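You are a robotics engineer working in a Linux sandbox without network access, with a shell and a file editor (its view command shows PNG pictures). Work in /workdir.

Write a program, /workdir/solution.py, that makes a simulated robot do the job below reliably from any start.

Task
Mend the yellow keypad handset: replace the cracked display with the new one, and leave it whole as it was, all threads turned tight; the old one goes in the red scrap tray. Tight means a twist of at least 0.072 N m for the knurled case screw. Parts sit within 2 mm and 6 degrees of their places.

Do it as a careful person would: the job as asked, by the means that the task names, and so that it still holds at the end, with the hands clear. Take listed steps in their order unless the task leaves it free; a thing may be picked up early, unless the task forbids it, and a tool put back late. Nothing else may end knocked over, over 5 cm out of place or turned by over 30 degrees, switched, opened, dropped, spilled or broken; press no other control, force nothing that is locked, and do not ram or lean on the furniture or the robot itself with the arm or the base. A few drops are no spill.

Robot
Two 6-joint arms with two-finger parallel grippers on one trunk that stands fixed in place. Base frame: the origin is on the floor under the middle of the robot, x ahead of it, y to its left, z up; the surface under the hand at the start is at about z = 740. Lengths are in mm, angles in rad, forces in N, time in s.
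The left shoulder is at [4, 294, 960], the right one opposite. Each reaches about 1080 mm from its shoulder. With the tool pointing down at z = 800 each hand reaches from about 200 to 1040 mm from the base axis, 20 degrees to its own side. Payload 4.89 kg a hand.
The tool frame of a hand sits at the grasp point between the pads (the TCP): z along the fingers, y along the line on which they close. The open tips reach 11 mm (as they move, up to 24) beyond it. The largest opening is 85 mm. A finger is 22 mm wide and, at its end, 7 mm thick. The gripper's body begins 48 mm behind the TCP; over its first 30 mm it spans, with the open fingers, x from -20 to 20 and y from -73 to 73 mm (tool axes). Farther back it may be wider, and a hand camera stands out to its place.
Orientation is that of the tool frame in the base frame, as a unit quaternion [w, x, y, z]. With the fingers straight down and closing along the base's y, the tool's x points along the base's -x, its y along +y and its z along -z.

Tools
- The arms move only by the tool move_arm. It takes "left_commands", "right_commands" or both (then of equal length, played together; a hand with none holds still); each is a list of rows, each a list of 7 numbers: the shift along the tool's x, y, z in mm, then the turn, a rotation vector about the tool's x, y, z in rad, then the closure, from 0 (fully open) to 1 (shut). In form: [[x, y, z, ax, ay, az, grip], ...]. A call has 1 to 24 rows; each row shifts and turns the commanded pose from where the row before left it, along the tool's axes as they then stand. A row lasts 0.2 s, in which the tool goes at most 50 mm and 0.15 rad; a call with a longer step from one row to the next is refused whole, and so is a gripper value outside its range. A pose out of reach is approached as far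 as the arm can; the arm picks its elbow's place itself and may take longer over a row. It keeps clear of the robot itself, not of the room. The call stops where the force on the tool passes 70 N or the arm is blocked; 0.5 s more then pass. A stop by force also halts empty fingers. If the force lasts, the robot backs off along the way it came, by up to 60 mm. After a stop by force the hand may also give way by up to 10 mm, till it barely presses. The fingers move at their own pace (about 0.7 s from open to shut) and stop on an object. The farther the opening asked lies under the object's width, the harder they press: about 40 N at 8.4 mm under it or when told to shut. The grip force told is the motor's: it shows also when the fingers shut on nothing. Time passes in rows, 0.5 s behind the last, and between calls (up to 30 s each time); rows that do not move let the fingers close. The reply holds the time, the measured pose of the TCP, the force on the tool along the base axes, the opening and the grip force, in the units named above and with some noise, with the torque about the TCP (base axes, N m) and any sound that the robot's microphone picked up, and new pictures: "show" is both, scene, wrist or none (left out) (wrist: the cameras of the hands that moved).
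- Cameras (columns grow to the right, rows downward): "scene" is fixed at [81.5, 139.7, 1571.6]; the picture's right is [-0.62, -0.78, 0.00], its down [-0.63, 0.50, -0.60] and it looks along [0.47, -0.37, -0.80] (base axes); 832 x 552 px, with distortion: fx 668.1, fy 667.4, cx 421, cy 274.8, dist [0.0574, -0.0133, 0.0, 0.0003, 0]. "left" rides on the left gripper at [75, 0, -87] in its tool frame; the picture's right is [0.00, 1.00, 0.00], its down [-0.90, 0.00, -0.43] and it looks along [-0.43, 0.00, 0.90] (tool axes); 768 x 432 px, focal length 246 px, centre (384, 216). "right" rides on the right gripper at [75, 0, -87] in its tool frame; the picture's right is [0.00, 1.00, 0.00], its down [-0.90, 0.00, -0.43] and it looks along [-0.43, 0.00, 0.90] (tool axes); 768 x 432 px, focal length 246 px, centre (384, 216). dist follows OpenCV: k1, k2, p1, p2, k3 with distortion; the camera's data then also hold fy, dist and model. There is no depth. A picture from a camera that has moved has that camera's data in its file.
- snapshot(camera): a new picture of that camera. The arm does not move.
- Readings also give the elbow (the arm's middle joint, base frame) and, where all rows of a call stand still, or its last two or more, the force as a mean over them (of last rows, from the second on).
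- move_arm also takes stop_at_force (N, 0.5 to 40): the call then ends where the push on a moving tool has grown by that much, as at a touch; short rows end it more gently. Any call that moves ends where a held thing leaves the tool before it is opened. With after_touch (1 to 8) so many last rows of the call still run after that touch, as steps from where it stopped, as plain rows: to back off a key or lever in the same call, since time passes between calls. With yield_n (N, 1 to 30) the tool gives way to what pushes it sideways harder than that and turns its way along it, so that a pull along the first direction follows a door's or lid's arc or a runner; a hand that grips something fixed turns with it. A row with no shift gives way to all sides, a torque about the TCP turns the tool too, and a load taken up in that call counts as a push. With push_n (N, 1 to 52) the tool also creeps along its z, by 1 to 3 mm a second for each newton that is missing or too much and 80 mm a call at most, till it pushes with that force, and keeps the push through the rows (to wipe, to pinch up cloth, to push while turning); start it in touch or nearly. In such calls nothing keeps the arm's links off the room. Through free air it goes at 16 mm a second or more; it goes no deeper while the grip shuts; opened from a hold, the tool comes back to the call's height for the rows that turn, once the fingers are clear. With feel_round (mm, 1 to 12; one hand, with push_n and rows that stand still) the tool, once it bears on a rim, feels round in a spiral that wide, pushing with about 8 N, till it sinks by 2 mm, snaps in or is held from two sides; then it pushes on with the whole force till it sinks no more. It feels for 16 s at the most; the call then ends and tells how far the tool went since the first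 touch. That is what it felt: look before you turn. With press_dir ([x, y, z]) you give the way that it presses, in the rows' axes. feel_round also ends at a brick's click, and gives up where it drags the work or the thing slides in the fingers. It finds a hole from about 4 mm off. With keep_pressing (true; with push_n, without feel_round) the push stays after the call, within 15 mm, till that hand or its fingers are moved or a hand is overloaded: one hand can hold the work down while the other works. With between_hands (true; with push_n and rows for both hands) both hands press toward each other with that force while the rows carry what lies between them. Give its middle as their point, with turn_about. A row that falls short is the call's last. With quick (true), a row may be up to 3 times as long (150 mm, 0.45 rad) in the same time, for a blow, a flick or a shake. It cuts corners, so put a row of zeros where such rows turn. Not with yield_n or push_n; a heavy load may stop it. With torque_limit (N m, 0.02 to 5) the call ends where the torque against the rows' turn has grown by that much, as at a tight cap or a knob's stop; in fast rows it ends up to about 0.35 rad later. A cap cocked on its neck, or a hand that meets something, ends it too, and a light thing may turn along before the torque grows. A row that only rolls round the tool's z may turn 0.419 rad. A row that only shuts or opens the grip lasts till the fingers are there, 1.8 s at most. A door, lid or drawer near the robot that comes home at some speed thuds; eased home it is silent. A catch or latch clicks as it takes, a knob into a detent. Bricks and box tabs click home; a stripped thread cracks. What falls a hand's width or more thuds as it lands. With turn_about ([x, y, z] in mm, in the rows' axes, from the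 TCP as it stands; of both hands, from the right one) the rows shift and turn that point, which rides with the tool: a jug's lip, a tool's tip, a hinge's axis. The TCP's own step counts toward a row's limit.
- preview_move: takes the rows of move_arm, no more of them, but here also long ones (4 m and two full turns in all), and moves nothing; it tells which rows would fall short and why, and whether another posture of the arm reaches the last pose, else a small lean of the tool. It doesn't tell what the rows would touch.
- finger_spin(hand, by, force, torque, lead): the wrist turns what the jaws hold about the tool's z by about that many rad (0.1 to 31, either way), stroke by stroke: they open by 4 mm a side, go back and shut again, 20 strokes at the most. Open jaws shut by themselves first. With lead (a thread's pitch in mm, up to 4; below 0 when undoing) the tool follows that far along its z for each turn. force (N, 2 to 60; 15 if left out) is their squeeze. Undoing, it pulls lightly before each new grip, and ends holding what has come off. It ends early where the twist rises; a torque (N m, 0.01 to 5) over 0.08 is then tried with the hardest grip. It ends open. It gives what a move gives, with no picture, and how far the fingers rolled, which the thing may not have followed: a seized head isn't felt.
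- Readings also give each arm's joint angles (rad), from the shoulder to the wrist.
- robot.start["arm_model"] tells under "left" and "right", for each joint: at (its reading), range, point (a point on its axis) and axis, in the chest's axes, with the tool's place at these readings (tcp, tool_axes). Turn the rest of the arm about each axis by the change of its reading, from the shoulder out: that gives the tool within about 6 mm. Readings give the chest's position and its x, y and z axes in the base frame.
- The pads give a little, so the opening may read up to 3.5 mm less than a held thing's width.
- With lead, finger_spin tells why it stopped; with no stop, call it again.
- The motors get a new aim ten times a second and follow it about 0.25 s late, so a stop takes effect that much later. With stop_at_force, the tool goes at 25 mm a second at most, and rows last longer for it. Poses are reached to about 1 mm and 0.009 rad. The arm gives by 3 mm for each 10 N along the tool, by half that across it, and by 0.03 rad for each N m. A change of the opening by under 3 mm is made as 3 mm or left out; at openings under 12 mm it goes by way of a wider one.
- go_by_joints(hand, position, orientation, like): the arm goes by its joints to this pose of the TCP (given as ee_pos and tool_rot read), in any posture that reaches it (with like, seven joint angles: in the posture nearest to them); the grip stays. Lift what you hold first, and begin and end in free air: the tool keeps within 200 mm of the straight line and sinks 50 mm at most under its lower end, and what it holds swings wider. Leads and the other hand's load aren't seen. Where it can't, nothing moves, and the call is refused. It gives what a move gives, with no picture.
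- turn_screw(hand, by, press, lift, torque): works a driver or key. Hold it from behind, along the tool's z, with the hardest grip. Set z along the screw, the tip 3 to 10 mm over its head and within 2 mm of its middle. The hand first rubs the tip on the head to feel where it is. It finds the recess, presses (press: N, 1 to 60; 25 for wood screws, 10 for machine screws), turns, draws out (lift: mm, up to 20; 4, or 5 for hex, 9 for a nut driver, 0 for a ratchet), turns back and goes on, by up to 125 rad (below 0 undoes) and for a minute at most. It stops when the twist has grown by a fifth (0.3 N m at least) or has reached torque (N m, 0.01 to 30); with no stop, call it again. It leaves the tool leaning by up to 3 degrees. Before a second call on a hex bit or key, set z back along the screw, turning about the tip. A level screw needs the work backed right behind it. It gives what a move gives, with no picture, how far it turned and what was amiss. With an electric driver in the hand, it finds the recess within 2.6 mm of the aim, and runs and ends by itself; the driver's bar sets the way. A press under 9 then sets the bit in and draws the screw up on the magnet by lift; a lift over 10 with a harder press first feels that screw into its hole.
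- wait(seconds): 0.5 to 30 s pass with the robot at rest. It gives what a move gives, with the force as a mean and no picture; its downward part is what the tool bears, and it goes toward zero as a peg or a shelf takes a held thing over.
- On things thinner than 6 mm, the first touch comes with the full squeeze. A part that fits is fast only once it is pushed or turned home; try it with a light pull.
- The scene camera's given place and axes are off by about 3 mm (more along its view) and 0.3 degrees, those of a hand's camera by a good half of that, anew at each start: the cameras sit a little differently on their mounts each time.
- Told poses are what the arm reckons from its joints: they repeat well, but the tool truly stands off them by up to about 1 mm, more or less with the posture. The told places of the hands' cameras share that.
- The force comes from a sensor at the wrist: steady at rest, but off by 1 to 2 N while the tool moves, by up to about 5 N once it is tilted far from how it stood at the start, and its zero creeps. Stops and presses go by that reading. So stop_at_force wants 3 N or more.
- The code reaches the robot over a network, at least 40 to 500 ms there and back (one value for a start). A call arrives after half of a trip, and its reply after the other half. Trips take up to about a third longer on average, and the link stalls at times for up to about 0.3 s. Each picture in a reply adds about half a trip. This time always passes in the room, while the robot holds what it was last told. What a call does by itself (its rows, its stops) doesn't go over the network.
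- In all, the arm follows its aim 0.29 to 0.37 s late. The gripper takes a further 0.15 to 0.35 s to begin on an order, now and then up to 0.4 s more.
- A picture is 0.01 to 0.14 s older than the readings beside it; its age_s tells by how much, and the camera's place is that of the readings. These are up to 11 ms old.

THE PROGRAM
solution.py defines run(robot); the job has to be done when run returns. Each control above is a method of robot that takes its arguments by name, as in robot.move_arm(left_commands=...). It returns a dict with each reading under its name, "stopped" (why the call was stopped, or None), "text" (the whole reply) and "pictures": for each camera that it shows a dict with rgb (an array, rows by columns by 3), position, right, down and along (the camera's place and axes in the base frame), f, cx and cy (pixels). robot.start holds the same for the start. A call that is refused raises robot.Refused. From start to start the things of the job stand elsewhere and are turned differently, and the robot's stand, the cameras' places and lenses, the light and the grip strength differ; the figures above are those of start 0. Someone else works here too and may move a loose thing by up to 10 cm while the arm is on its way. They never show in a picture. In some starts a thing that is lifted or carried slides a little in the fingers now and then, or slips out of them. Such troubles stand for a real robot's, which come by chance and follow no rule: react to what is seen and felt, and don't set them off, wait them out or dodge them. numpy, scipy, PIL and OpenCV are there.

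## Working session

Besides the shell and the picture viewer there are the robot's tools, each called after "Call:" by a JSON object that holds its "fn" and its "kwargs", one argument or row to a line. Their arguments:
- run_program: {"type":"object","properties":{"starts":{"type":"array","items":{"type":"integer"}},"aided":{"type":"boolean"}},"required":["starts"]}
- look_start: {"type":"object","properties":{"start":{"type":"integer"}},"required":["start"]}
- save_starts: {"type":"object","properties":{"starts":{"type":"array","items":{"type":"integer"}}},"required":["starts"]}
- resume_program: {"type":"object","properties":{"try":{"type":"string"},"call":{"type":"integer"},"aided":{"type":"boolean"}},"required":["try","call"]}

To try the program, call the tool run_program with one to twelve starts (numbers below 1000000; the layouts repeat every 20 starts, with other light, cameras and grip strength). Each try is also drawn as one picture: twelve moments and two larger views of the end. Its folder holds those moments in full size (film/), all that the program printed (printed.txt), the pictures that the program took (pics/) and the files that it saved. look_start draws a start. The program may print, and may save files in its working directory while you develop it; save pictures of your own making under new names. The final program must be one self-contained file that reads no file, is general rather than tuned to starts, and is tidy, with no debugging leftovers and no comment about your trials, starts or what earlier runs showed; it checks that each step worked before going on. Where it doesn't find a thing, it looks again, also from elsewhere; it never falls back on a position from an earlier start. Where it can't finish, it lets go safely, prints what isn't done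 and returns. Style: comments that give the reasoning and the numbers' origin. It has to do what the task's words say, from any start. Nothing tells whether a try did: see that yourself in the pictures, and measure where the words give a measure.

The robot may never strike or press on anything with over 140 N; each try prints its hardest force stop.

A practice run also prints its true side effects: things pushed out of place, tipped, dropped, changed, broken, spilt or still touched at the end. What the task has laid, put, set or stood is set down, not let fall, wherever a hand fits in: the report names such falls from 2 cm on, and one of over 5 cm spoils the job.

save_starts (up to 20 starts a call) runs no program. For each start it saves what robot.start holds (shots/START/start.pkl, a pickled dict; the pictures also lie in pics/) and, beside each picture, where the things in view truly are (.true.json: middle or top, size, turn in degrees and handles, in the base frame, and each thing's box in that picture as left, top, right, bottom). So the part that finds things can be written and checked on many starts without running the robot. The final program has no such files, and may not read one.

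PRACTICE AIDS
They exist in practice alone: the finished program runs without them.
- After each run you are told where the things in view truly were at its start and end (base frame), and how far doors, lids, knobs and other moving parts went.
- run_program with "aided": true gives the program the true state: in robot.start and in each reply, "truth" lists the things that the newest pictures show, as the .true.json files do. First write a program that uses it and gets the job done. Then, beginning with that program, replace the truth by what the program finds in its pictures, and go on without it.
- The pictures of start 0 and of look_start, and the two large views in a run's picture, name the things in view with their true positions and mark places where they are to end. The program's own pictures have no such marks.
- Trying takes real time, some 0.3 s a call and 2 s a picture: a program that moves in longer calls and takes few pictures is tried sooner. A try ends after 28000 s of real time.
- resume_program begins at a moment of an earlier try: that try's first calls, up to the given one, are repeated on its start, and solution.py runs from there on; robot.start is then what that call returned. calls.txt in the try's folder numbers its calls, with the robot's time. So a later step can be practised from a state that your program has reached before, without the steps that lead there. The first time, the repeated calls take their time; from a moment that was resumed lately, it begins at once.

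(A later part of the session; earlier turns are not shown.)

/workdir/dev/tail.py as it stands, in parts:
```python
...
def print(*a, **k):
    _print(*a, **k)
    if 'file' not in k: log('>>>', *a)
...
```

Call:
{"fn": "run_program", "kwargs": {
  "starts": [109,110,111,112,113,114,115,116,117,118,119,120]
}}

```text
start 109: the program ran to its end; ended at 532 s after 238 calls; force stops 0; side effects: none; picture: runs/060_start109/film.png
truly, at the start (base frame, mm): new display middle [489.0, -104.0, 754.0], turned -94.0 degrees; display retainer middle [635.0, -210.0, 765.0], turned -90.0 degrees; keypad middle [607.0, -210.0, 771.0], turned -90.0 degrees; yellow front cover middle [635.0, -210.0, 768.0], turned -90.0 degrees; knurled case screw middle [574.0, -210.0, 774.0], turned -90.0 degrees; knurled case screw middle [696.0, -210.0, 774.0], turned -90.0 degrees; cracked display middle [655.0, -210.0, 764.0], turned -90.0 degrees; red scrap tray top [675.0, -390.0, 744.0], turned -90.0 degrees; screw block middle [535.0, -360.0, 746.0], turned -90.0 degrees; red scrap tray middle [675.0, -390.0, 751.0], turned -90.0 degrees; handset body middle [635.0, -210.0, 762.0], turned -90.0 degrees; zoom camera middle [570.0, 159.0, 754.0], turned -90.0 degrees; processor shield middle [515.0, 159.0, 754.0], turned -90.0 degrees; spares board middle [593.0, -51.0, 749.0], turned -94.0 degrees; wide camera middle [570.0, 211.0, 754.0], turned -90.0 degrees; vibration motor middle [515.0, 211.0, 755.0], turned -90.0 degrees
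truly, at the end (base frame, mm): new display middle [655.0, -210.0, 764.0], turned -90.0 degrees; display retainer middle [635.0, -210.0, 765.0], turned -91.0 degrees; keypad middle [607.0, -210.0, 771.0], turned -91.0 degrees; yellow front cover middle [635.0, -210.0, 768.0], turned -90.0 degrees; knurled case screw middle [574.0, -210.0, 774.0], turned 178.0 degrees; knurled case screw middle [696.0, -210.0, 774.0], turned -141.0 degrees; cracked display middle [675.0, -389.0, 746.0], turned -90.0 degrees; red scrap tray top [675.0, -390.0, 744.0], turned -90.0 degrees; handset body middle [635.0, -210.0, 762.0], turned -90.0 degrees; screw block middle [535.0, -360.0, 746.0], turned -90.0 degrees; spares board middle [593.0, -51.0, 749.0], turned -94.0 degrees; red scrap tray middle [675.0, -390.0, 751.0], turned -90.0 degrees; speaker module middle [515.0, 315.0, 755.0], turned -90.0 degrees; charging port module middle [515.0, 263.0, 755.0], turned -90.0 degrees; repair leaflet middle [876.0, -190.0, 873.0], turned -88.0 degrees; vibration motor middle [515.0, 211.0, 755.0], turned -90.0 degrees
done: find and measure the handset
done: find spares board, screw block and scrap tray
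done: take out the case screws
done: lift off cover and retainer
done: put the cracked display in the scrap tray
done: fit the new display
done: put back retainer, keypad and earpiece
done: put back the cover
lower screw: twist 0.103 N m after 32.2 rad
lower screw: head -0.2 mm against before
upper screw: twist 0.095 N m after 32.2 rad
upper screw: head -0.1 mm against before
lower screw: twist 0.100 N m after 1.8 rad
done: turn the case screws tight

start 110: the program ran to its end; ended at 530 s after 231 calls; force stops 0; side effects: none; picture: runs/060_start110/film.png
truly, at the start (base frame, mm): new display middle [500.0, -164.0, 754.0], turned -87.0 degrees; display retainer middle [635.0, -260.0, 765.0], turned -90.0 degrees; keypad middle [607.0, -260.0, 771.0], turned -90.0 degrees; yellow front cover middle [635.0, -260.0, 768.0], turned -90.0 degrees; knurled case screw middle [574.0, -260.0, 774.0], turned -90.0 degrees; knurled case screw middle [696.0, -260.0, 774.0], turned -90.0 degrees; cracked display middle [655.0, -260.0, 764.0], turned -90.0 degrees; red scrap tray top [675.0, -440.0, 744.0], turned -90.0 degrees; spares board middle [597.0, -99.0, 749.0], turned -87.0 degrees; zoom camera middle [570.0, 109.0, 754.0], turned -90.0 degrees; processor shield middle [515.0, 109.0, 754.0], turned -90.0 degrees; screw block middle [535.0, -410.0, 746.0], turned -90.0 degrees; module bracket middle [690.0, 109.0, 754.0], turned -90.0 degrees; wide camera middle [570.0, 161.0, 754.0], turned -90.0 degrees; vibration motor middle [515.0, 161.0, 755.0], turned -90.0 degrees; lens ring middle [625.0, 161.0, 754.0], turned -90.0 degrees
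truly, at the end (base frame, mm): new display middle [655.0, -260.0, 764.0], turned -90.0 degrees; display retainer middle [635.0, -260.0, 765.0], turned -90.0 degrees; keypad middle [607.0, -260.0, 771.0], turned -90.0 degrees; yellow front cover middle [634.0, -260.0, 768.0], turned -90.0 degrees; knurled case screw middle [574.0, -260.0, 774.0], turned -129.0 degrees; knurled case screw middle [696.0, -260.0, 774.0], turned -126.0 degrees; cracked display middle [675.0, -440.0, 746.0], turned -90.0 degrees; red scrap tray top [675.0, -440.0, 744.0], turned -90.0 degrees; handset body middle [635.0, -260.0, 762.0], turned -90.0 degrees; screw block middle [535.0, -410.0, 746.0], turned -90.0 degrees; spares board middle [597.0, -99.0, 749.0], turned -87.0 degrees; red scrap tray middle [675.0, -440.0, 751.0], turned -90.0 degrees; speaker module middle [515.0, 265.0, 755.0], turned -90.0 degrees; repair leaflet middle [881.0, -244.0, 873.0], turned -93.0 degrees; charging port module middle [515.0, 213.0, 755.0], turned -90.0 degrees; radio shield middle [570.0, 265.0, 754.0], turned -90.0 degrees
done: find and measure the handset
done: find spares board, screw block and scrap tray
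done: take out the case screws
done: lift off cover and retainer
done: put the cracked display in the scrap tray
done: fit the new display
done: put back retainer, keypad and earpiece
done: put back the cover
lower screw: twist 0.099 N m after 33.2 rad
lower screw: head -0.1 mm against before
upper screw: twist 0.094 N m after 32.2 rad
upper screw: head -0.2 mm against before
lower screw: twist 0.128 N m after 1.4 rad
done: turn the case screws tight

start 111: the program ran to its end; ended at 652 s after 265 calls; force stops 0; side effects: none; picture: runs/060_start111/film.png
truly, at the start (base frame, mm): new display middle [491.0, -106.0, 754.0], turned -93.0 degrees; display retainer middle [635.0, -210.0, 765.0], turned -90.0 degrees; keypad middle [607.0, -210.0, 771.0], turned -90.0 degrees; yellow front cover middle [635.0, -210.0, 768.0], turned -90.0 degrees; knurled case screw middle [574.0, -210.0, 774.0], turned -90.0 degrees; knurled case screw middle [696.0, -210.0, 774.0], turned -90.0 degrees; cracked display middle [655.0, -210.0, 764.0], turned -90.0 degrees; red scrap tray top [675.0, -390.0, 744.0], turned -90.0 degrees; spares board middle [593.0, -50.0, 749.0], turned -93.0 degrees; zoom camera middle [570.0, 159.0, 754.0], turned -90.0 degrees; processor shield middle [515.0, 159.0, 754.0], turned -90.0 degrees; module bracket middle [690.0, 159.0, 754.0], turned -90.0 degrees; wide camera middle [570.0, 211.0, 754.0], turned -90.0 degrees; vibration motor middle [515.0, 211.0, 755.0], turned -90.0 degrees; lens ring middle [625.0, 211.0, 754.0], turned -90.0 degrees; module parts board middle [610.0, 237.0, 748.0], turned -90.0 degrees
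truly, at the end (base frame, mm): new display middle [655.0, -210.0, 764.0], turned -90.0 degrees; display retainer middle [635.0, -210.0, 765.0], turned -91.0 degrees; keypad middle [607.0, -210.0, 771.0], turned -91.0 degrees; yellow front cover middle [635.0, -210.0, 768.0], turned -90.0 degrees; knurled case screw middle [574.0, -210.0, 774.0], turned -144.0 degrees; knurled case screw middle [696.0, -210.0, 774.0], turned -135.0 degrees; cracked display middle [675.0, -390.0, 746.0], turned -90.0 degrees; red scrap tray top [675.0, -390.0, 744.0], turned -90.0 degrees; handset body middle [635.0, -210.0, 762.0], turned -90.0 degrees; screw block middle [535.0, -360.0, 746.0], turned -90.0 degrees; spares board middle [593.0, -50.0, 749.0], turned -93.0 degrees; red scrap tray middle [675.0, -390.0, 751.0], turned -90.0 degrees; speaker module middle [515.0, 315.0, 755.0], turned -90.0 degrees; charging port module middle [515.0, 263.0, 755.0], turned -90.0 degrees; repair leaflet middle [871.0, -283.0, 873.0], turned -89.0 degrees; vibration motor middle [515.0, 211.0, 755.0], turned -90.0 degrees
done: find and measure the handset
done: find spares board, screw block and scrap tray
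done: take out the case screws
done: lift off cover and retainer
cracked display: stopped in row 10 (right hand): the held thing left the tool; the commanded pose is now the measured one
done: put the cracked display in the scrap tray
done: fit the new display
done: put back retainer, keypad and earpiece
done: put back the cover
lower screw: twist 0.095 N m after 32.5 rad
lower screw: head -0.2 mm against before
upper screw: twist 0.113 N m after 32.2 rad
upper screw: head -0.3 mm against before
lower screw: twist 0.110 N m after 1.4 rad
done: turn the case screws tight

start 112: the program ran to its end; ended at 513 s after 232 calls; force stops 0; side effects: none; picture: runs/060_start112/film.png
truly, at the start (base frame, mm): new display middle [397.0, -70.0, 754.0], turned -103.0 degrees; display retainer middle [535.0, -210.0, 765.0], turned -90.0 degrees; keypad middle [507.0, -210.0, 771.0], turned -90.0 degrees; yellow front cover middle [535.0, -210.0, 768.0], turned -90.0 degrees; knurled case screw middle [474.0, -210.0, 774.0], turned -90.0 degrees; knurled case screw middle [596.0, -210.0, 774.0], turned -90.0 degrees; cracked display middle [555.0, -210.0, 764.0], turned -90.0 degrees; red scrap tray top [575.0, -390.0, 744.0], turned -90.0 degrees; screw block middle [435.0, -360.0, 746.0], turned -90.0 degrees; spares board middle [508.0, -35.0, 749.0], turned -103.0 degrees; red scrap tray middle [575.0, -390.0, 751.0], turned -90.0 degrees; handset body middle [535.0, -210.0, 762.0], turned -90.0 degrees; repair leaflet middle [789.0, -210.0, 873.0], turned -90.0 degrees; module bracket middle [590.0, 159.0, 754.0], turned -90.0 degrees; zoom camera middle [470.0, 159.0, 754.0], turned -90.0 degrees; processor shield middle [415.0, 159.0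, 754.0], turned -90.0 degrees
truly, at the end (base frame, mm): new display middle [555.0, -210.0, 764.0], turned -90.0 degrees; display retainer middle [535.0, -210.0, 765.0], turned -91.0 degrees; keypad middle [507.0, -210.0, 771.0], turned -91.0 degrees; yellow front cover middle [535.0, -210.0, 768.0], turned -90.0 degrees; knurled case screw middle [474.0, -210.0, 774.0], turned -143.0 degrees; knurled case screw middle [596.0, -210.0, 774.0], turned -142.0 degrees; cracked display middle [575.0, -390.0, 746.0], turned -90.0 degrees; red scrap tray top [575.0, -390.0, 744.0], turned -90.0 degrees; handset body middle [535.0, -210.0, 762.0], turned -90.0 degrees; screw block middle [435.0, -360.0, 746.0], turned -90.0 degrees; spares board middle [508.0, -35.0, 749.0], turned -103.0 degrees; red scrap tray middle [575.0, -390.0, 751.0], turned -90.0 degrees; radio shield middle [470.0, 315.0, 754.0], turned -90.0 degrees; speaker module middle [415.0, 315.0, 755.0], turned -90.0 degrees; sim holder middle [470.0, 263.0, 754.0], turned -90.0 degrees; charging port module middle [415.0, 263.0, 755.0], turned -90.0 degrees
done: find and measure the handset
done: find spares board, screw block and scrap tray
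done: take out the case screws
done: lift off cover and retainer
done: put the cracked display in the scrap tray
done: fit the new display
done: put back retainer, keypad and earpiece
done: put back the cover
lower screw: twist 0.099 N m after 32.5 rad
lower screw: head -0.3 mm against before
upper screw: twist 0.097 N m after 32.2 rad
upper screw: head +0.2 mm against before
lower screw: twist 0.095 N m after 1.4 rad
done: turn the case screws tight

start 113: the program ran to its end; ended at 510 s after 236 calls; force stops 0; side effects: none; picture: runs/060_start113/film.png
truly, at the start (base frame, mm): new display middle [485.0, -80.0, 754.0], turned -92.0 degrees; display retainer middle [635.0, -210.0, 765.0], turned -90.0 degrees; keypad middle [607.0, -210.0, 771.0], turned -90.0 degrees; yellow front cover middle [635.0, -210.0, 768.0], turned -90.0 degrees; knurled case screw middle [574.0, -210.0, 774.0], turned -90.0 degrees; knurled case screw middle [696.0, -210.0, 774.0], turned -90.0 degrees; cracked display middle [655.0, -210.0, 764.0], turned -90.0 degrees; red scrap tray top [675.0, -390.0, 744.0], turned -90.0 degrees; screw block middle [535.0, -360.0, 746.0], turned -90.0 degrees; spares board middle [587.0, -23.0, 749.0], turned -92.0 degrees; zoom camera middle [570.0, 159.0, 754.0], turned -90.0 degrees; processor shield middle [515.0, 159.0, 754.0], turned -90.0 degrees; red scrap tray middle [675.0, -390.0, 751.0], turned -90.0 degrees; handset body middle [635.0, -210.0, 762.0], turned -90.0 degrees; module bracket middle [690.0, 159.0, 754.0], turned -90.0 degrees; wide camera middle [570.0, 211.0, 754.0], turned -90.0 degrees
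truly, at the end (base frame, mm): new display middle [655.0, -210.0, 764.0], turned -91.0 degrees; display retainer middle [635.0, -210.0, 765.0], turned -90.0 degrees; keypad middle [607.0, -210.0, 771.0], turned -90.0 degrees; yellow front cover middle [635.0, -210.0, 768.0], turned -90.0 degrees; knurled case screw middle [574.0, -210.0, 774.0], turned -148.0 degrees; knurled case screw middle [696.0, -210.0, 774.0], turned -137.0 degrees; cracked display middle [675.0, -390.0, 746.0], turned -90.0 degrees; red scrap tray top [675.0, -390.0, 744.0], turned -90.0 degrees; handset body middle [635.0, -210.0, 762.0], turned -90.0 degrees; screw block middle [535.0, -360.0, 746.0], turned -90.0 degrees; spares board middle [587.0, -23.0, 749.0], turned -92.0 degrees; red scrap tray middle [675.0, -390.0, 751.0], turned -90.0 degrees; speaker module middle [515.0, 315.0, 755.0], turned -90.0 degrees; charging port module middle [515.0, 263.0, 755.0], turned -90.0 degrees; repair leaflet middle [868.0, -152.0, 873.0], turned -86.0 degrees; vibration motor middle [515.0, 211.0, 755.0], turned -90.0 degrees
done: find and measure the handset
done: find spares board, screw block and scrap tray
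done: take out the case screws
done: lift off cover and retainer
done: put the cracked display in the scrap tray
done: fit the new display
done: put back retainer, keypad and earpiece
done: put back the cover
lower screw: twist 0.097 N m after 33.2 rad
lower screw: head +0.0 mm against before
upper screw: twist 0.100 N m after 32.2 rad
upper screw: head -0.3 mm against before
lower screw: twist 0.097 N m after 2.8 rad
done: turn the case screws tight

start 114: the program ran to its end; ended at 506 s after 228 calls; force stops 0; side effects: none; picture: runs/060_start114/film.png
truly, at the start (base frame, mm): new display middle [611.0, -93.0, 754.0], turned -95.0 degrees; display retainer middle [735.0, -210.0, 765.0], turned -90.0 degrees; keypad middle [707.0, -210.0, 771.0], turned -90.0 degrees; yellow front cover middle [735.0, -210.0, 768.0], turned -90.0 degrees; knurled case screw middle [674.0, -210.0, 774.0], turned -90.0 degrees; knurled case screw middle [796.0, -210.0, 774.0], turned -90.0 degrees; cracked display middle [755.0, -210.0, 764.0], turned -90.0 degrees; red scrap tray top [775.0, -390.0, 744.0], turned -90.0 degrees; processor shield middle [615.0, 159.0, 754.0], turned -90.0 degrees; screw block middle [635.0, -360.0, 746.0], turned -90.0 degrees; zoom camera middle [670.0, 159.0, 754.0], turned -90.0 degrees; vibration motor middle [615.0, 211.0, 755.0], turned -90.0 degrees; wide camera middle [670.0, 211.0, 754.0], turned -90.0 degrees; charging port module middle [615.0, 263.0, 755.0], turned -90.0 degrees; spares board middle [715.0, -42.0, 749.0], turned -95.0 degrees; lens ring middle [725.0, 211.0, 754.0], turned -90.0 degrees
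truly, at the end (base frame, mm): new display middle [755.0, -210.0, 764.0], turned -90.0 degrees; display retainer middle [735.0, -210.0, 765.0], turned -90.0 degrees; keypad middle [707.0, -210.0, 771.0], turned -90.0 degrees; yellow front cover middle [735.0, -210.0, 768.0], turned -90.0 degrees; knurled case screw middle [674.0, -210.0, 774.0], turned -139.0 degrees; knurled case screw middle [796.0, -210.0, 774.0], turned -137.0 degrees; cracked display middle [775.0, -390.0, 746.0], turned -90.0 degrees; red scrap tray top [775.0, -390.0, 744.0], turned -90.0 degrees; handset body middle [735.0, -210.0, 762.0], turned -90.0 degrees; screw block middle [635.0, -360.0, 746.0], turned -90.0 degrees; spares board middle [715.0, -42.0, 749.0], turned -95.0 degrees; red scrap tray middle [775.0, -390.0, 751.0], turned -90.0 degrees; repair leaflet middle [990.0, -157.0, 873.0], turned -92.0 degrees; speaker module middle [615.0, 315.0, 755.0], turned -90.0 degrees; charging port module middle [615.0, 263.0, 755.0], turned -90.0 degrees; vibration motor middle [615.0, 211.0, 755.0], turned -90.0 degrees
done: find and measure the handset
done: find spares board, screw block and scrap tray
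done: take out the case screws
done: lift off cover and retainer
done: put the cracked display in the scrap tray
done: fit the new display
done: put back retainer, keypad and earpiece
done: put back the cover
lower screw: twist 0.109 N m after 32.2 rad
lower screw: head -0.0 mm against before
upper screw: twist 0.116 N m after 32.2 rad
upper screw: head -0.1 mm against before
lower screw: twist 0.120 N m after 1.0 rad
done: turn the case screws tight

start 115: the program ran to its end; ended at 506 s after 228 calls; force stops 0; side effects: none; picture: runs/060_start115/film.png
truly, at the start (base frame, mm): new display middle [573.0, -112.0, 754.0], turned -78.0 degrees; display retainer middle [685.0, -210.0, 765.0], turned -90.0 degrees; keypad middle [657.0, -210.0, 771.0], turned -90.0 degrees; yellow front cover middle [685.0, -210.0, 768.0], turned -90.0 degrees; knurled case screw middle [624.0, -210.0, 774.0], turned -90.0 degrees; knurled case screw middle [746.0, -210.0, 774.0], turned -90.0 degrees; cracked display middle [705.0, -210.0, 764.0], turned -90.0 degrees; red scrap tray top [725.0, -390.0, 744.0], turned -90.0 degrees; processor shield middle [565.0, 159.0, 754.0], turned -90.0 degrees; spares board middle [658.0, -32.0, 749.0], turned -78.0 degrees; zoom camera middle [620.0, 159.0, 754.0], turned -90.0 degrees; vibration motor middle [565.0, 211.0, 755.0], turned -90.0 degrees; screw block middle [585.0, -360.0, 746.0], turned -90.0 degrees; wide camera middle [620.0, 211.0, 754.0], turned -90.0 degrees; lens ring middle [675.0, 211.0, 754.0], turned -90.0 degrees; module bracket middle [740.0, 159.0, 754.0], turned -90.0 degrees
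truly, at the end (base frame, mm): new display middle [705.0, -210.0, 764.0], turned -90.0 degrees; display retainer middle [685.0, -210.0, 765.0], turned -90.0 degrees; keypad middle [657.0, -210.0, 771.0], turned -90.0 degrees; yellow front cover middle [685.0, -210.0, 768.0], turned -90.0 degrees; knurled case screw middle [624.0, -210.0, 774.0], turned -163.0 degrees; knurled case screw middle [746.0, -210.0, 774.0], turned -132.0 degrees; cracked display middle [725.0, -390.0, 746.0], turned -90.0 degrees; red scrap tray top [725.0, -390.0, 744.0], turned -90.0 degrees; handset body middle [685.0, -210.0, 762.0], turned -90.0 degrees; screw block middle [586.0, -360.0, 746.0], turned -90.0 degrees; spares board middle [658.0, -32.0, 749.0], turned -78.0 degrees; red scrap tray middle [725.0, -390.0, 751.0], turned -90.0 degrees; speaker module middle [565.0, 315.0, 755.0], turned -90.0 degrees; charging port module middle [565.0, 263.0, 755.0], turned -90.0 degrees; repair leaflet middle [939.0, -210.0, 873.0], turned -90.0 degrees; vibration motor middle [565.0, 211.0, 755.0], turned -90.0 degrees
done: find and measure the handset
done: find spares board, screw block and scrap tray
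done: take out the case screws
done: lift off cover and retainer
done: put the cracked display in the scrap tray
done: fit the new display
done: put back retainer, keypad and earpiece
done: put back the cover
lower screw: twist 0.101 N m after 32.5 rad
lower screw: head -0.3 mm against before
upper screw: twist 0.119 N m after 32.2 rad
upper screw: head +0.1 mm against before
lower screw: twist 0.113 N m after 1.4 rad
done: turn the case screws tight

start 116: the program ran to its end; ended at 510 s after 240 calls; force stops 0; side effects: none; picture: runs/060_start116/film.png
truly, at the start (base frame, mm): new display middle [428.0, -109.0, 754.0], turned -82.0 degrees; display retainer middle [535.0, -210.0, 765.0], turned -90.0 degrees; keypad middle [507.0, -210.0, 771.0], turned -90.0 degrees; yellow front cover middle [535.0, -210.0, 768.0], turned -90.0 degrees; knurled case screw middle [474.0, -210.0, 774.0], turned -90.0 degrees; knurled case screw middle [596.0, -210.0, 774.0], turned -90.0 degrees; cracked display middle [555.0, -210.0, 764.0], turned -90.0 degrees; red scrap tray top [575.0, -390.0, 744.0], turned -90.0 degrees; screw block middle [435.0, -360.0, 746.0], turned -90.0 degrees; red scrap tray middle [575.0, -390.0, 751.0], turned -90.0 degrees; module bracket middle [590.0, 159.0, 754.0], turned -90.0 degrees; spares board middle [518.0, -35.0, 749.0], turned -82.0 degrees; zoom camera middle [470.0, 159.0, 754.0], turned -90.0 degrees; handset body middle [535.0, -210.0, 762.0], turned -90.0 degrees; lens ring middle [525.0, 211.0, 754.0], turned -90.0 degrees; processor shield middle [415.0, 159.0, 754.0], turned -90.0 degrees
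truly, at the end (base frame, mm): new display middle [555.0, -210.0, 764.0], turned -90.0 degrees; display retainer middle [535.0, -210.0, 765.0], turned -90.0 degrees; keypad middle [508.0, -210.0, 771.0], turned -90.0 degrees; yellow front cover middle [536.0, -210.0, 768.0], turned -90.0 degrees; knurled case screw middle [474.0, -210.0, 774.0], turned -146.0 degrees; knurled case screw middle [596.0, -210.0, 774.0], turned -139.0 degrees; cracked display middle [575.0, -389.0, 746.0], turned -90.0 degrees; red scrap tray top [575.0, -390.0, 744.0], turned -90.0 degrees; handset body middle [535.0, -210.0, 762.0], turned -90.0 degrees; screw block middle [435.0, -360.0, 746.0], turned -90.0 degrees; spares board middle [518.0, -35.0, 749.0], turned -82.0 degrees; red scrap tray middle [575.0, -390.0, 751.0], turned -90.0 degrees; radio shield middle [470.0, 315.0, 754.0], turned -90.0 degrees; speaker module middle [415.0, 315.0, 755.0], turned -90.0 degrees; sim holder middle [470.0, 263.0, 754.0], turned -90.0 degrees; charging port module middle [415.0, 263.0, 755.0], turned -90.0 degrees
done: find and measure the handset
done: find spares board, screw block and scrap tray
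done: take out the case screws
done: lift off cover and retainer
done: put the cracked display in the scrap tray
done: fit the new display
done: put back retainer, keypad and earpiece
done: put back the cover
lower screw: twist 0.098 N m after 32.2 rad
lower screw: head -0.0 mm against before
upper screw: twist 0.100 N m after 32.2 rad
upper screw: head -0.1 mm against before
lower screw: twist 0.095 N m after 1.4 rad
done: turn the case screws tight

start 117: the program ran to its end; ended at 584 s after 229 calls; force stops 0; side effects: none; picture: runs/060_start117/film.png
truly, at the start (base frame, mm): new display middle [514.0, -107.0, 754.0], turned -78.0 degrees; display retainer middle [635.0, -210.0, 765.0], turned -90.0 degrees; keypad middle [607.0, -210.0, 771.0], turned -90.0 degrees; yellow front cover middle [635.0, -210.0, 768.0], turned -90.0 degrees; knurled case screw middle [574.0, -210.0, 774.0], turned -90.0 degrees; knurled case screw middle [696.0, -210.0, 774.0], turned -90.0 degrees; cracked display middle [655.0, -210.0, 764.0], turned -90.0 degrees; red scrap tray top [675.0, -390.0, 744.0], turned -90.0 degrees; zoom camera middle [570.0, 159.0, 754.0], turned -90.0 degrees; spares board middle [599.0, -28.0, 749.0], turned -78.0 degrees; processor shield middle [515.0, 159.0, 754.0], turned -90.0 degrees; wide camera middle [570.0, 211.0, 754.0], turned -90.0 degrees; vibration motor middle [515.0, 211.0, 755.0], turned -90.0 degrees; module bracket middle [690.0, 159.0, 754.0], turned -90.0 degrees; lens ring middle [625.0, 211.0, 754.0], turned -90.0 degrees; screw block middle [535.0, -360.0, 746.0], turned -90.0 degrees
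truly, at the end (base frame, mm): new display middle [655.0, -210.0, 764.0], turned -90.0 degrees; display retainer middle [635.0, -210.0, 765.0], turned -90.0 degrees; keypad middle [607.0, -210.0, 771.0], turned -90.0 degrees; yellow front cover middle [636.0, -210.0, 768.0], turned -90.0 degrees; knurled case screw middle [574.0, -210.0, 774.0], turned -144.0 degrees; knurled case screw middle [696.0, -210.0, 774.0], turned -138.0 degrees; cracked display middle [676.0, -390.0, 746.0], turned -90.0 degrees; red scrap tray top [675.0, -390.0, 744.0], turned -90.0 degrees; handset body middle [635.0, -210.0, 762.0], turned -90.0 degrees; screw block middle [535.0, -360.0, 746.0], turned -90.0 degrees; spares board middle [599.0, -28.0, 749.0], turned -78.0 degrees; red scrap tray middle [675.0, -390.0, 751.0], turned -90.0 degrees; speaker module middle [515.0, 315.0, 755.0], turned -90.0 degrees; charging port module middle [515.0, 263.0, 755.0], turned -90.0 degrees; vibration motor middle [515.0, 211.0, 755.0], turned -90.0 degrees; repair leaflet middle [881.0, -259.0, 873.0], turned -90.0 degrees
done: find and measure the handset
done: find spares board, screw block and scrap tray
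done: take out the case screws
done: lift off cover and retainer
done: put the cracked display in the scrap tray
done: fit the new display
done: put back retainer, keypad and earpiece
done: put back the cover
lower screw: twist 0.107 N m after 32.5 rad
lower screw: head -0.2 mm against before
upper screw: twist 0.104 N m after 32.2 rad
upper screw: head -0.3 mm against before
lower screw: twist 0.103 N m after 1.4 rad
done: turn the case screws tight

start 118: the program ran to its end; ended at 579 s after 232 calls; force stops 0; side effects: none; picture: runs/060_start118/film.png
truly, at the start (base frame, mm): new display middle [525.0, -96.0, 754.0], turned -81.0 degrees; display retainer middle [635.0, -210.0, 765.0], turned -90.0 degrees; keypad middle [607.0, -210.0, 771.0], turned -90.0 degrees; yellow front cover middle [635.0, -210.0, 768.0], turned -90.0 degrees; knurled case screw middle [574.0, -210.0, 774.0], turned -90.0 degrees; knurled case screw middle [696.0, -210.0, 774.0], turned -90.0 degrees; cracked display middle [655.0, -210.0, 764.0], turned -90.0 degrees; red scrap tray top [675.0, -390.0, 744.0], turned -90.0 degrees; module bracket middle [690.0, 159.0, 754.0], turned -90.0 degrees; spares board middle [614.0, -21.0, 749.0], turned -81.0 degrees; zoom camera middle [570.0, 159.0, 754.0], turned -90.0 degrees; lens ring middle [625.0, 211.0, 754.0], turned -90.0 degrees; processor shield middle [515.0, 159.0, 754.0], turned -90.0 degrees; wide camera middle [570.0, 211.0, 754.0], turned -90.0 degrees; camera bezel middle [690.0, 237.0, 754.0], turned -90.0 degrees; module parts board middle [610.0, 237.0, 748.0], turned -90.0 degrees
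truly, at the end (base frame, mm): new display middle [655.0, -210.0, 764.0], turned -91.0 degrees; display retainer middle [635.0, -210.0, 765.0], turned -91.0 degrees; keypad middle [607.0, -210.0, 771.0], turned -91.0 degrees; yellow front cover middle [635.0, -210.0, 768.0], turned -90.0 degrees; knurled case screw middle [574.0, -210.0, 774.0], turned -144.0 degrees; knurled case screw middle [696.0, -210.0, 774.0], turned -132.0 degrees; cracked display middle [675.0, -390.0, 746.0], turned -90.0 degrees; red scrap tray top [675.0, -390.0, 744.0], turned -90.0 degrees; handset body middle [635.0, -210.0, 762.0], turned -90.0 degrees; screw block middle [535.0, -360.0, 746.0], turned -90.0 degrees; spares board middle [614.0, -21.0, 749.0], turned -81.0 degrees; red scrap tray middle [675.0, -390.0, 751.0], turned -90.0 degrees; speaker module middle [515.0, 315.0, 755.0], turned -90.0 degrees; charging port module middle [515.0, 263.0, 755.0], turned -90.0 degrees; vibration motor middle [515.0, 211.0, 755.0], turned -90.0 degrees; radio shield middle [570.0, 315.0, 754.0], turned -90.0 degrees
done: find and measure the handset
done: find spares board, screw block and scrap tray
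done: take out the case screws
done: lift off cover and retainer
done: put the cracked display in the scrap tray
done: fit the new display
done: put back retainer, keypad and earpiece
done: put back the cover
lower screw: twist 0.098 N m after 32.5 rad
lower screw: head +0.0 mm against before
upper screw: twist 0.093 N m after 31.8 rad
upper screw: head +0.0 mm against before
lower screw: twist 0.093 N m after 1.4 rad
done: turn the case screws tight

start 119: the program ran to its end; ended at 555 s after 250 calls; force stops 0; side effects: none; picture: runs/060_start119/film.png
truly, at the start (base frame, mm): new display middle [551.0, -115.0, 754.0], turned -92.0 degrees; display retainer middle [685.0, -260.0, 765.0], turned -90.0 degrees; keypad middle [657.0, -260.0, 771.0], turned -90.0 degrees; yellow front cover middle [685.0, -260.0, 768.0], turned -90.0 degrees; knurled case screw middle [624.0, -260.0, 774.0], turned -90.0 degrees; knurled case screw middle [746.0, -260.0, 774.0], turned -90.0 degrees; cracked display middle [705.0, -260.0, 764.0], turned -90.0 degrees; red scrap tray top [725.0, -440.0, 744.0], turned -90.0 degrees; processor shield middle [565.0, 109.0, 754.0], turned -90.0 degrees; zoom camera middle [620.0, 109.0, 754.0], turned -90.0 degrees; vibration motor middle [565.0, 161.0, 755.0], turned -90.0 degrees; spares board middle [653.0, -58.0, 749.0], turned -92.0 degrees; wide camera middle [620.0, 161.0, 754.0], turned -90.0 degrees; screw block middle [585.0, -410.0, 746.0], turned -90.0 degrees; lens ring middle [675.0, 161.0, 754.0], turned -90.0 degrees; charging port module middle [565.0, 213.0, 755.0], turned -90.0 degrees
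truly, at the end (base frame, mm): new display middle [705.0, -260.0, 764.0], turned -90.0 degrees; display retainer middle [685.0, -260.0, 765.0], turned -90.0 degrees; keypad middle [657.0, -260.0, 771.0], turned -90.0 degrees; yellow front cover middle [685.0, -260.0, 768.0], turned -90.0 degrees; knurled case screw middle [624.0, -260.0, 774.0], turned -126.0 degrees; knurled case screw middle [746.0, -260.0, 774.0], turned -125.0 degrees; cracked display middle [725.0, -440.0, 746.0], turned -90.0 degrees; red scrap tray top [725.0, -440.0, 744.0], turned -90.0 degrees; handset body middle [685.0, -260.0, 762.0], turned -90.0 degrees; screw block middle [585.0, -410.0, 746.0], turned -90.0 degrees; red scrap tray middle [725.0, -440.0, 751.0], turned -90.0 degrees; spares board middle [653.0, -58.0, 749.0], turned -92.0 degrees; speaker module middle [565.0, 265.0, 755.0], turned -90.0 degrees; repair leaflet middle [938.0, -221.0, 873.0], turned -93.0 degrees; charging port module middle [565.0, 213.0, 755.0], turned -90.0 degrees; radio shield middle [620.0, 265.0, 754.0], turned -90.0 degrees
done: find and measure the handset
done: find spares board, screw block and scrap tray
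done: take out the case screws
retainer: stopped in row 12 (right hand): the held thing left the tool; the commanded pose is now the measured one
done: lift off cover and retainer
done: put the cracked display in the scrap tray
done: fit the new display
done: put back retainer, keypad and earpiece
done: put back the cover
lower screw: twist 0.092 N m after 32.2 rad
lower screw: head -0.1 mm against before
upper screw: twist 0.104 N m after 32.2 rad
upper screw: head +0.1 mm against before
lower screw: twist 0.110 N m after 1.4 rad
done: turn the case screws tight

start 120: the program ran to its end; ended at 525 s after 225 calls; force stops 0; side effects: none; picture: runs/060_start120/film.png
truly, at the start (base frame, mm): new display middle [428.0, -62.0, 754.0], turned -87.0 degrees; display retainer middle [535.0, -210.0, 765.0], turned -90.0 degrees; keypad middle [507.0, -210.0, 771.0], turned -90.0 degrees; yellow front cover middle [535.0, -210.0, 768.0], turned -90.0 degrees; knurled case screw middle [474.0, -210.0, 774.0], turned -90.0 degrees; knurled case screw middle [596.0, -210.0, 774.0], turned -90.0 degrees; cracked display middle [555.0, -210.0, 764.0], turned -90.0 degrees; red scrap tray top [575.0, -390.0, 744.0], turned -90.0 degrees; screw block middle [435.0, -360.0, 746.0], turned -90.0 degrees; red scrap tray middle [575.0, -390.0, 751.0], turned -90.0 degrees; handset body middle [535.0, -210.0, 762.0], turned -90.0 degrees; spares board middle [524.0, 3.0, 749.0], turned -87.0 degrees; module bracket middle [590.0, 159.0, 754.0], turned -90.0 degrees; zoom camera middle [470.0, 159.0, 754.0], turned -90.0 degrees; lens ring middle [525.0, 211.0, 754.0], turned -90.0 degrees; processor shield middle [415.0, 159.0, 754.0], turned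 -90.0 degrees
truly, at the end (base frame, mm): new display middle [555.0, -210.0, 764.0], turned -90.0 degrees; display retainer middle [535.0, -210.0, 765.0], turned -90.0 degrees; keypad middle [507.0, -210.0, 771.0], turned -90.0 degrees; yellow front cover middle [535.0, -210.0, 768.0], turned -90.0 degrees; knurled case screw middle [474.0, -210.0, 774.0], turned -144.0 degrees; knurled case screw middle [596.0, -210.0, 774.0], turned -133.0 degrees; cracked display middle [575.0, -390.0, 746.0], turned -90.0 degrees; red scrap tray top [575.0, -390.0, 744.0], turned -90.0 degrees; handset body middle [535.0, -210.0, 762.0], turned -90.0 degrees; screw block middle [435.0, -360.0, 746.0], turned -90.0 degrees; red scrap tray middle [575.0, -390.0, 751.0], turned -90.0 degrees; spares board middle [524.0, 3.0, 749.0], turned -87.0 degrees; radio shield middle [470.0, 315.0, 754.0], turned -90.0 degrees; speaker module middle [415.0, 315.0, 755.0], turned -90.0 degrees; sim holder middle [470.0, 263.0, 754.0], turned -90.0 degrees; charging port module middle [415.0, 263.0, 755.0], turned -90.0 degrees
done: find and measure the handset
done: find spares board, screw block and scrap tray
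done: take out the case screws
done: lift off cover and retainer
done: put the cracked display in the scrap tray
done: fit the new display
done: put back retainer, keypad and earpiece
done: put back the cover
lower screw: twist 0.095 N m after 32.2 rad
lower screw: head -0.2 mm against before
upper screw: twist 0.107 N m after 31.8 rad
upper screw: head +0.3 mm against before
lower screw: twist 0.113 N m after 1.4 rad
done: turn the case screws tight
```

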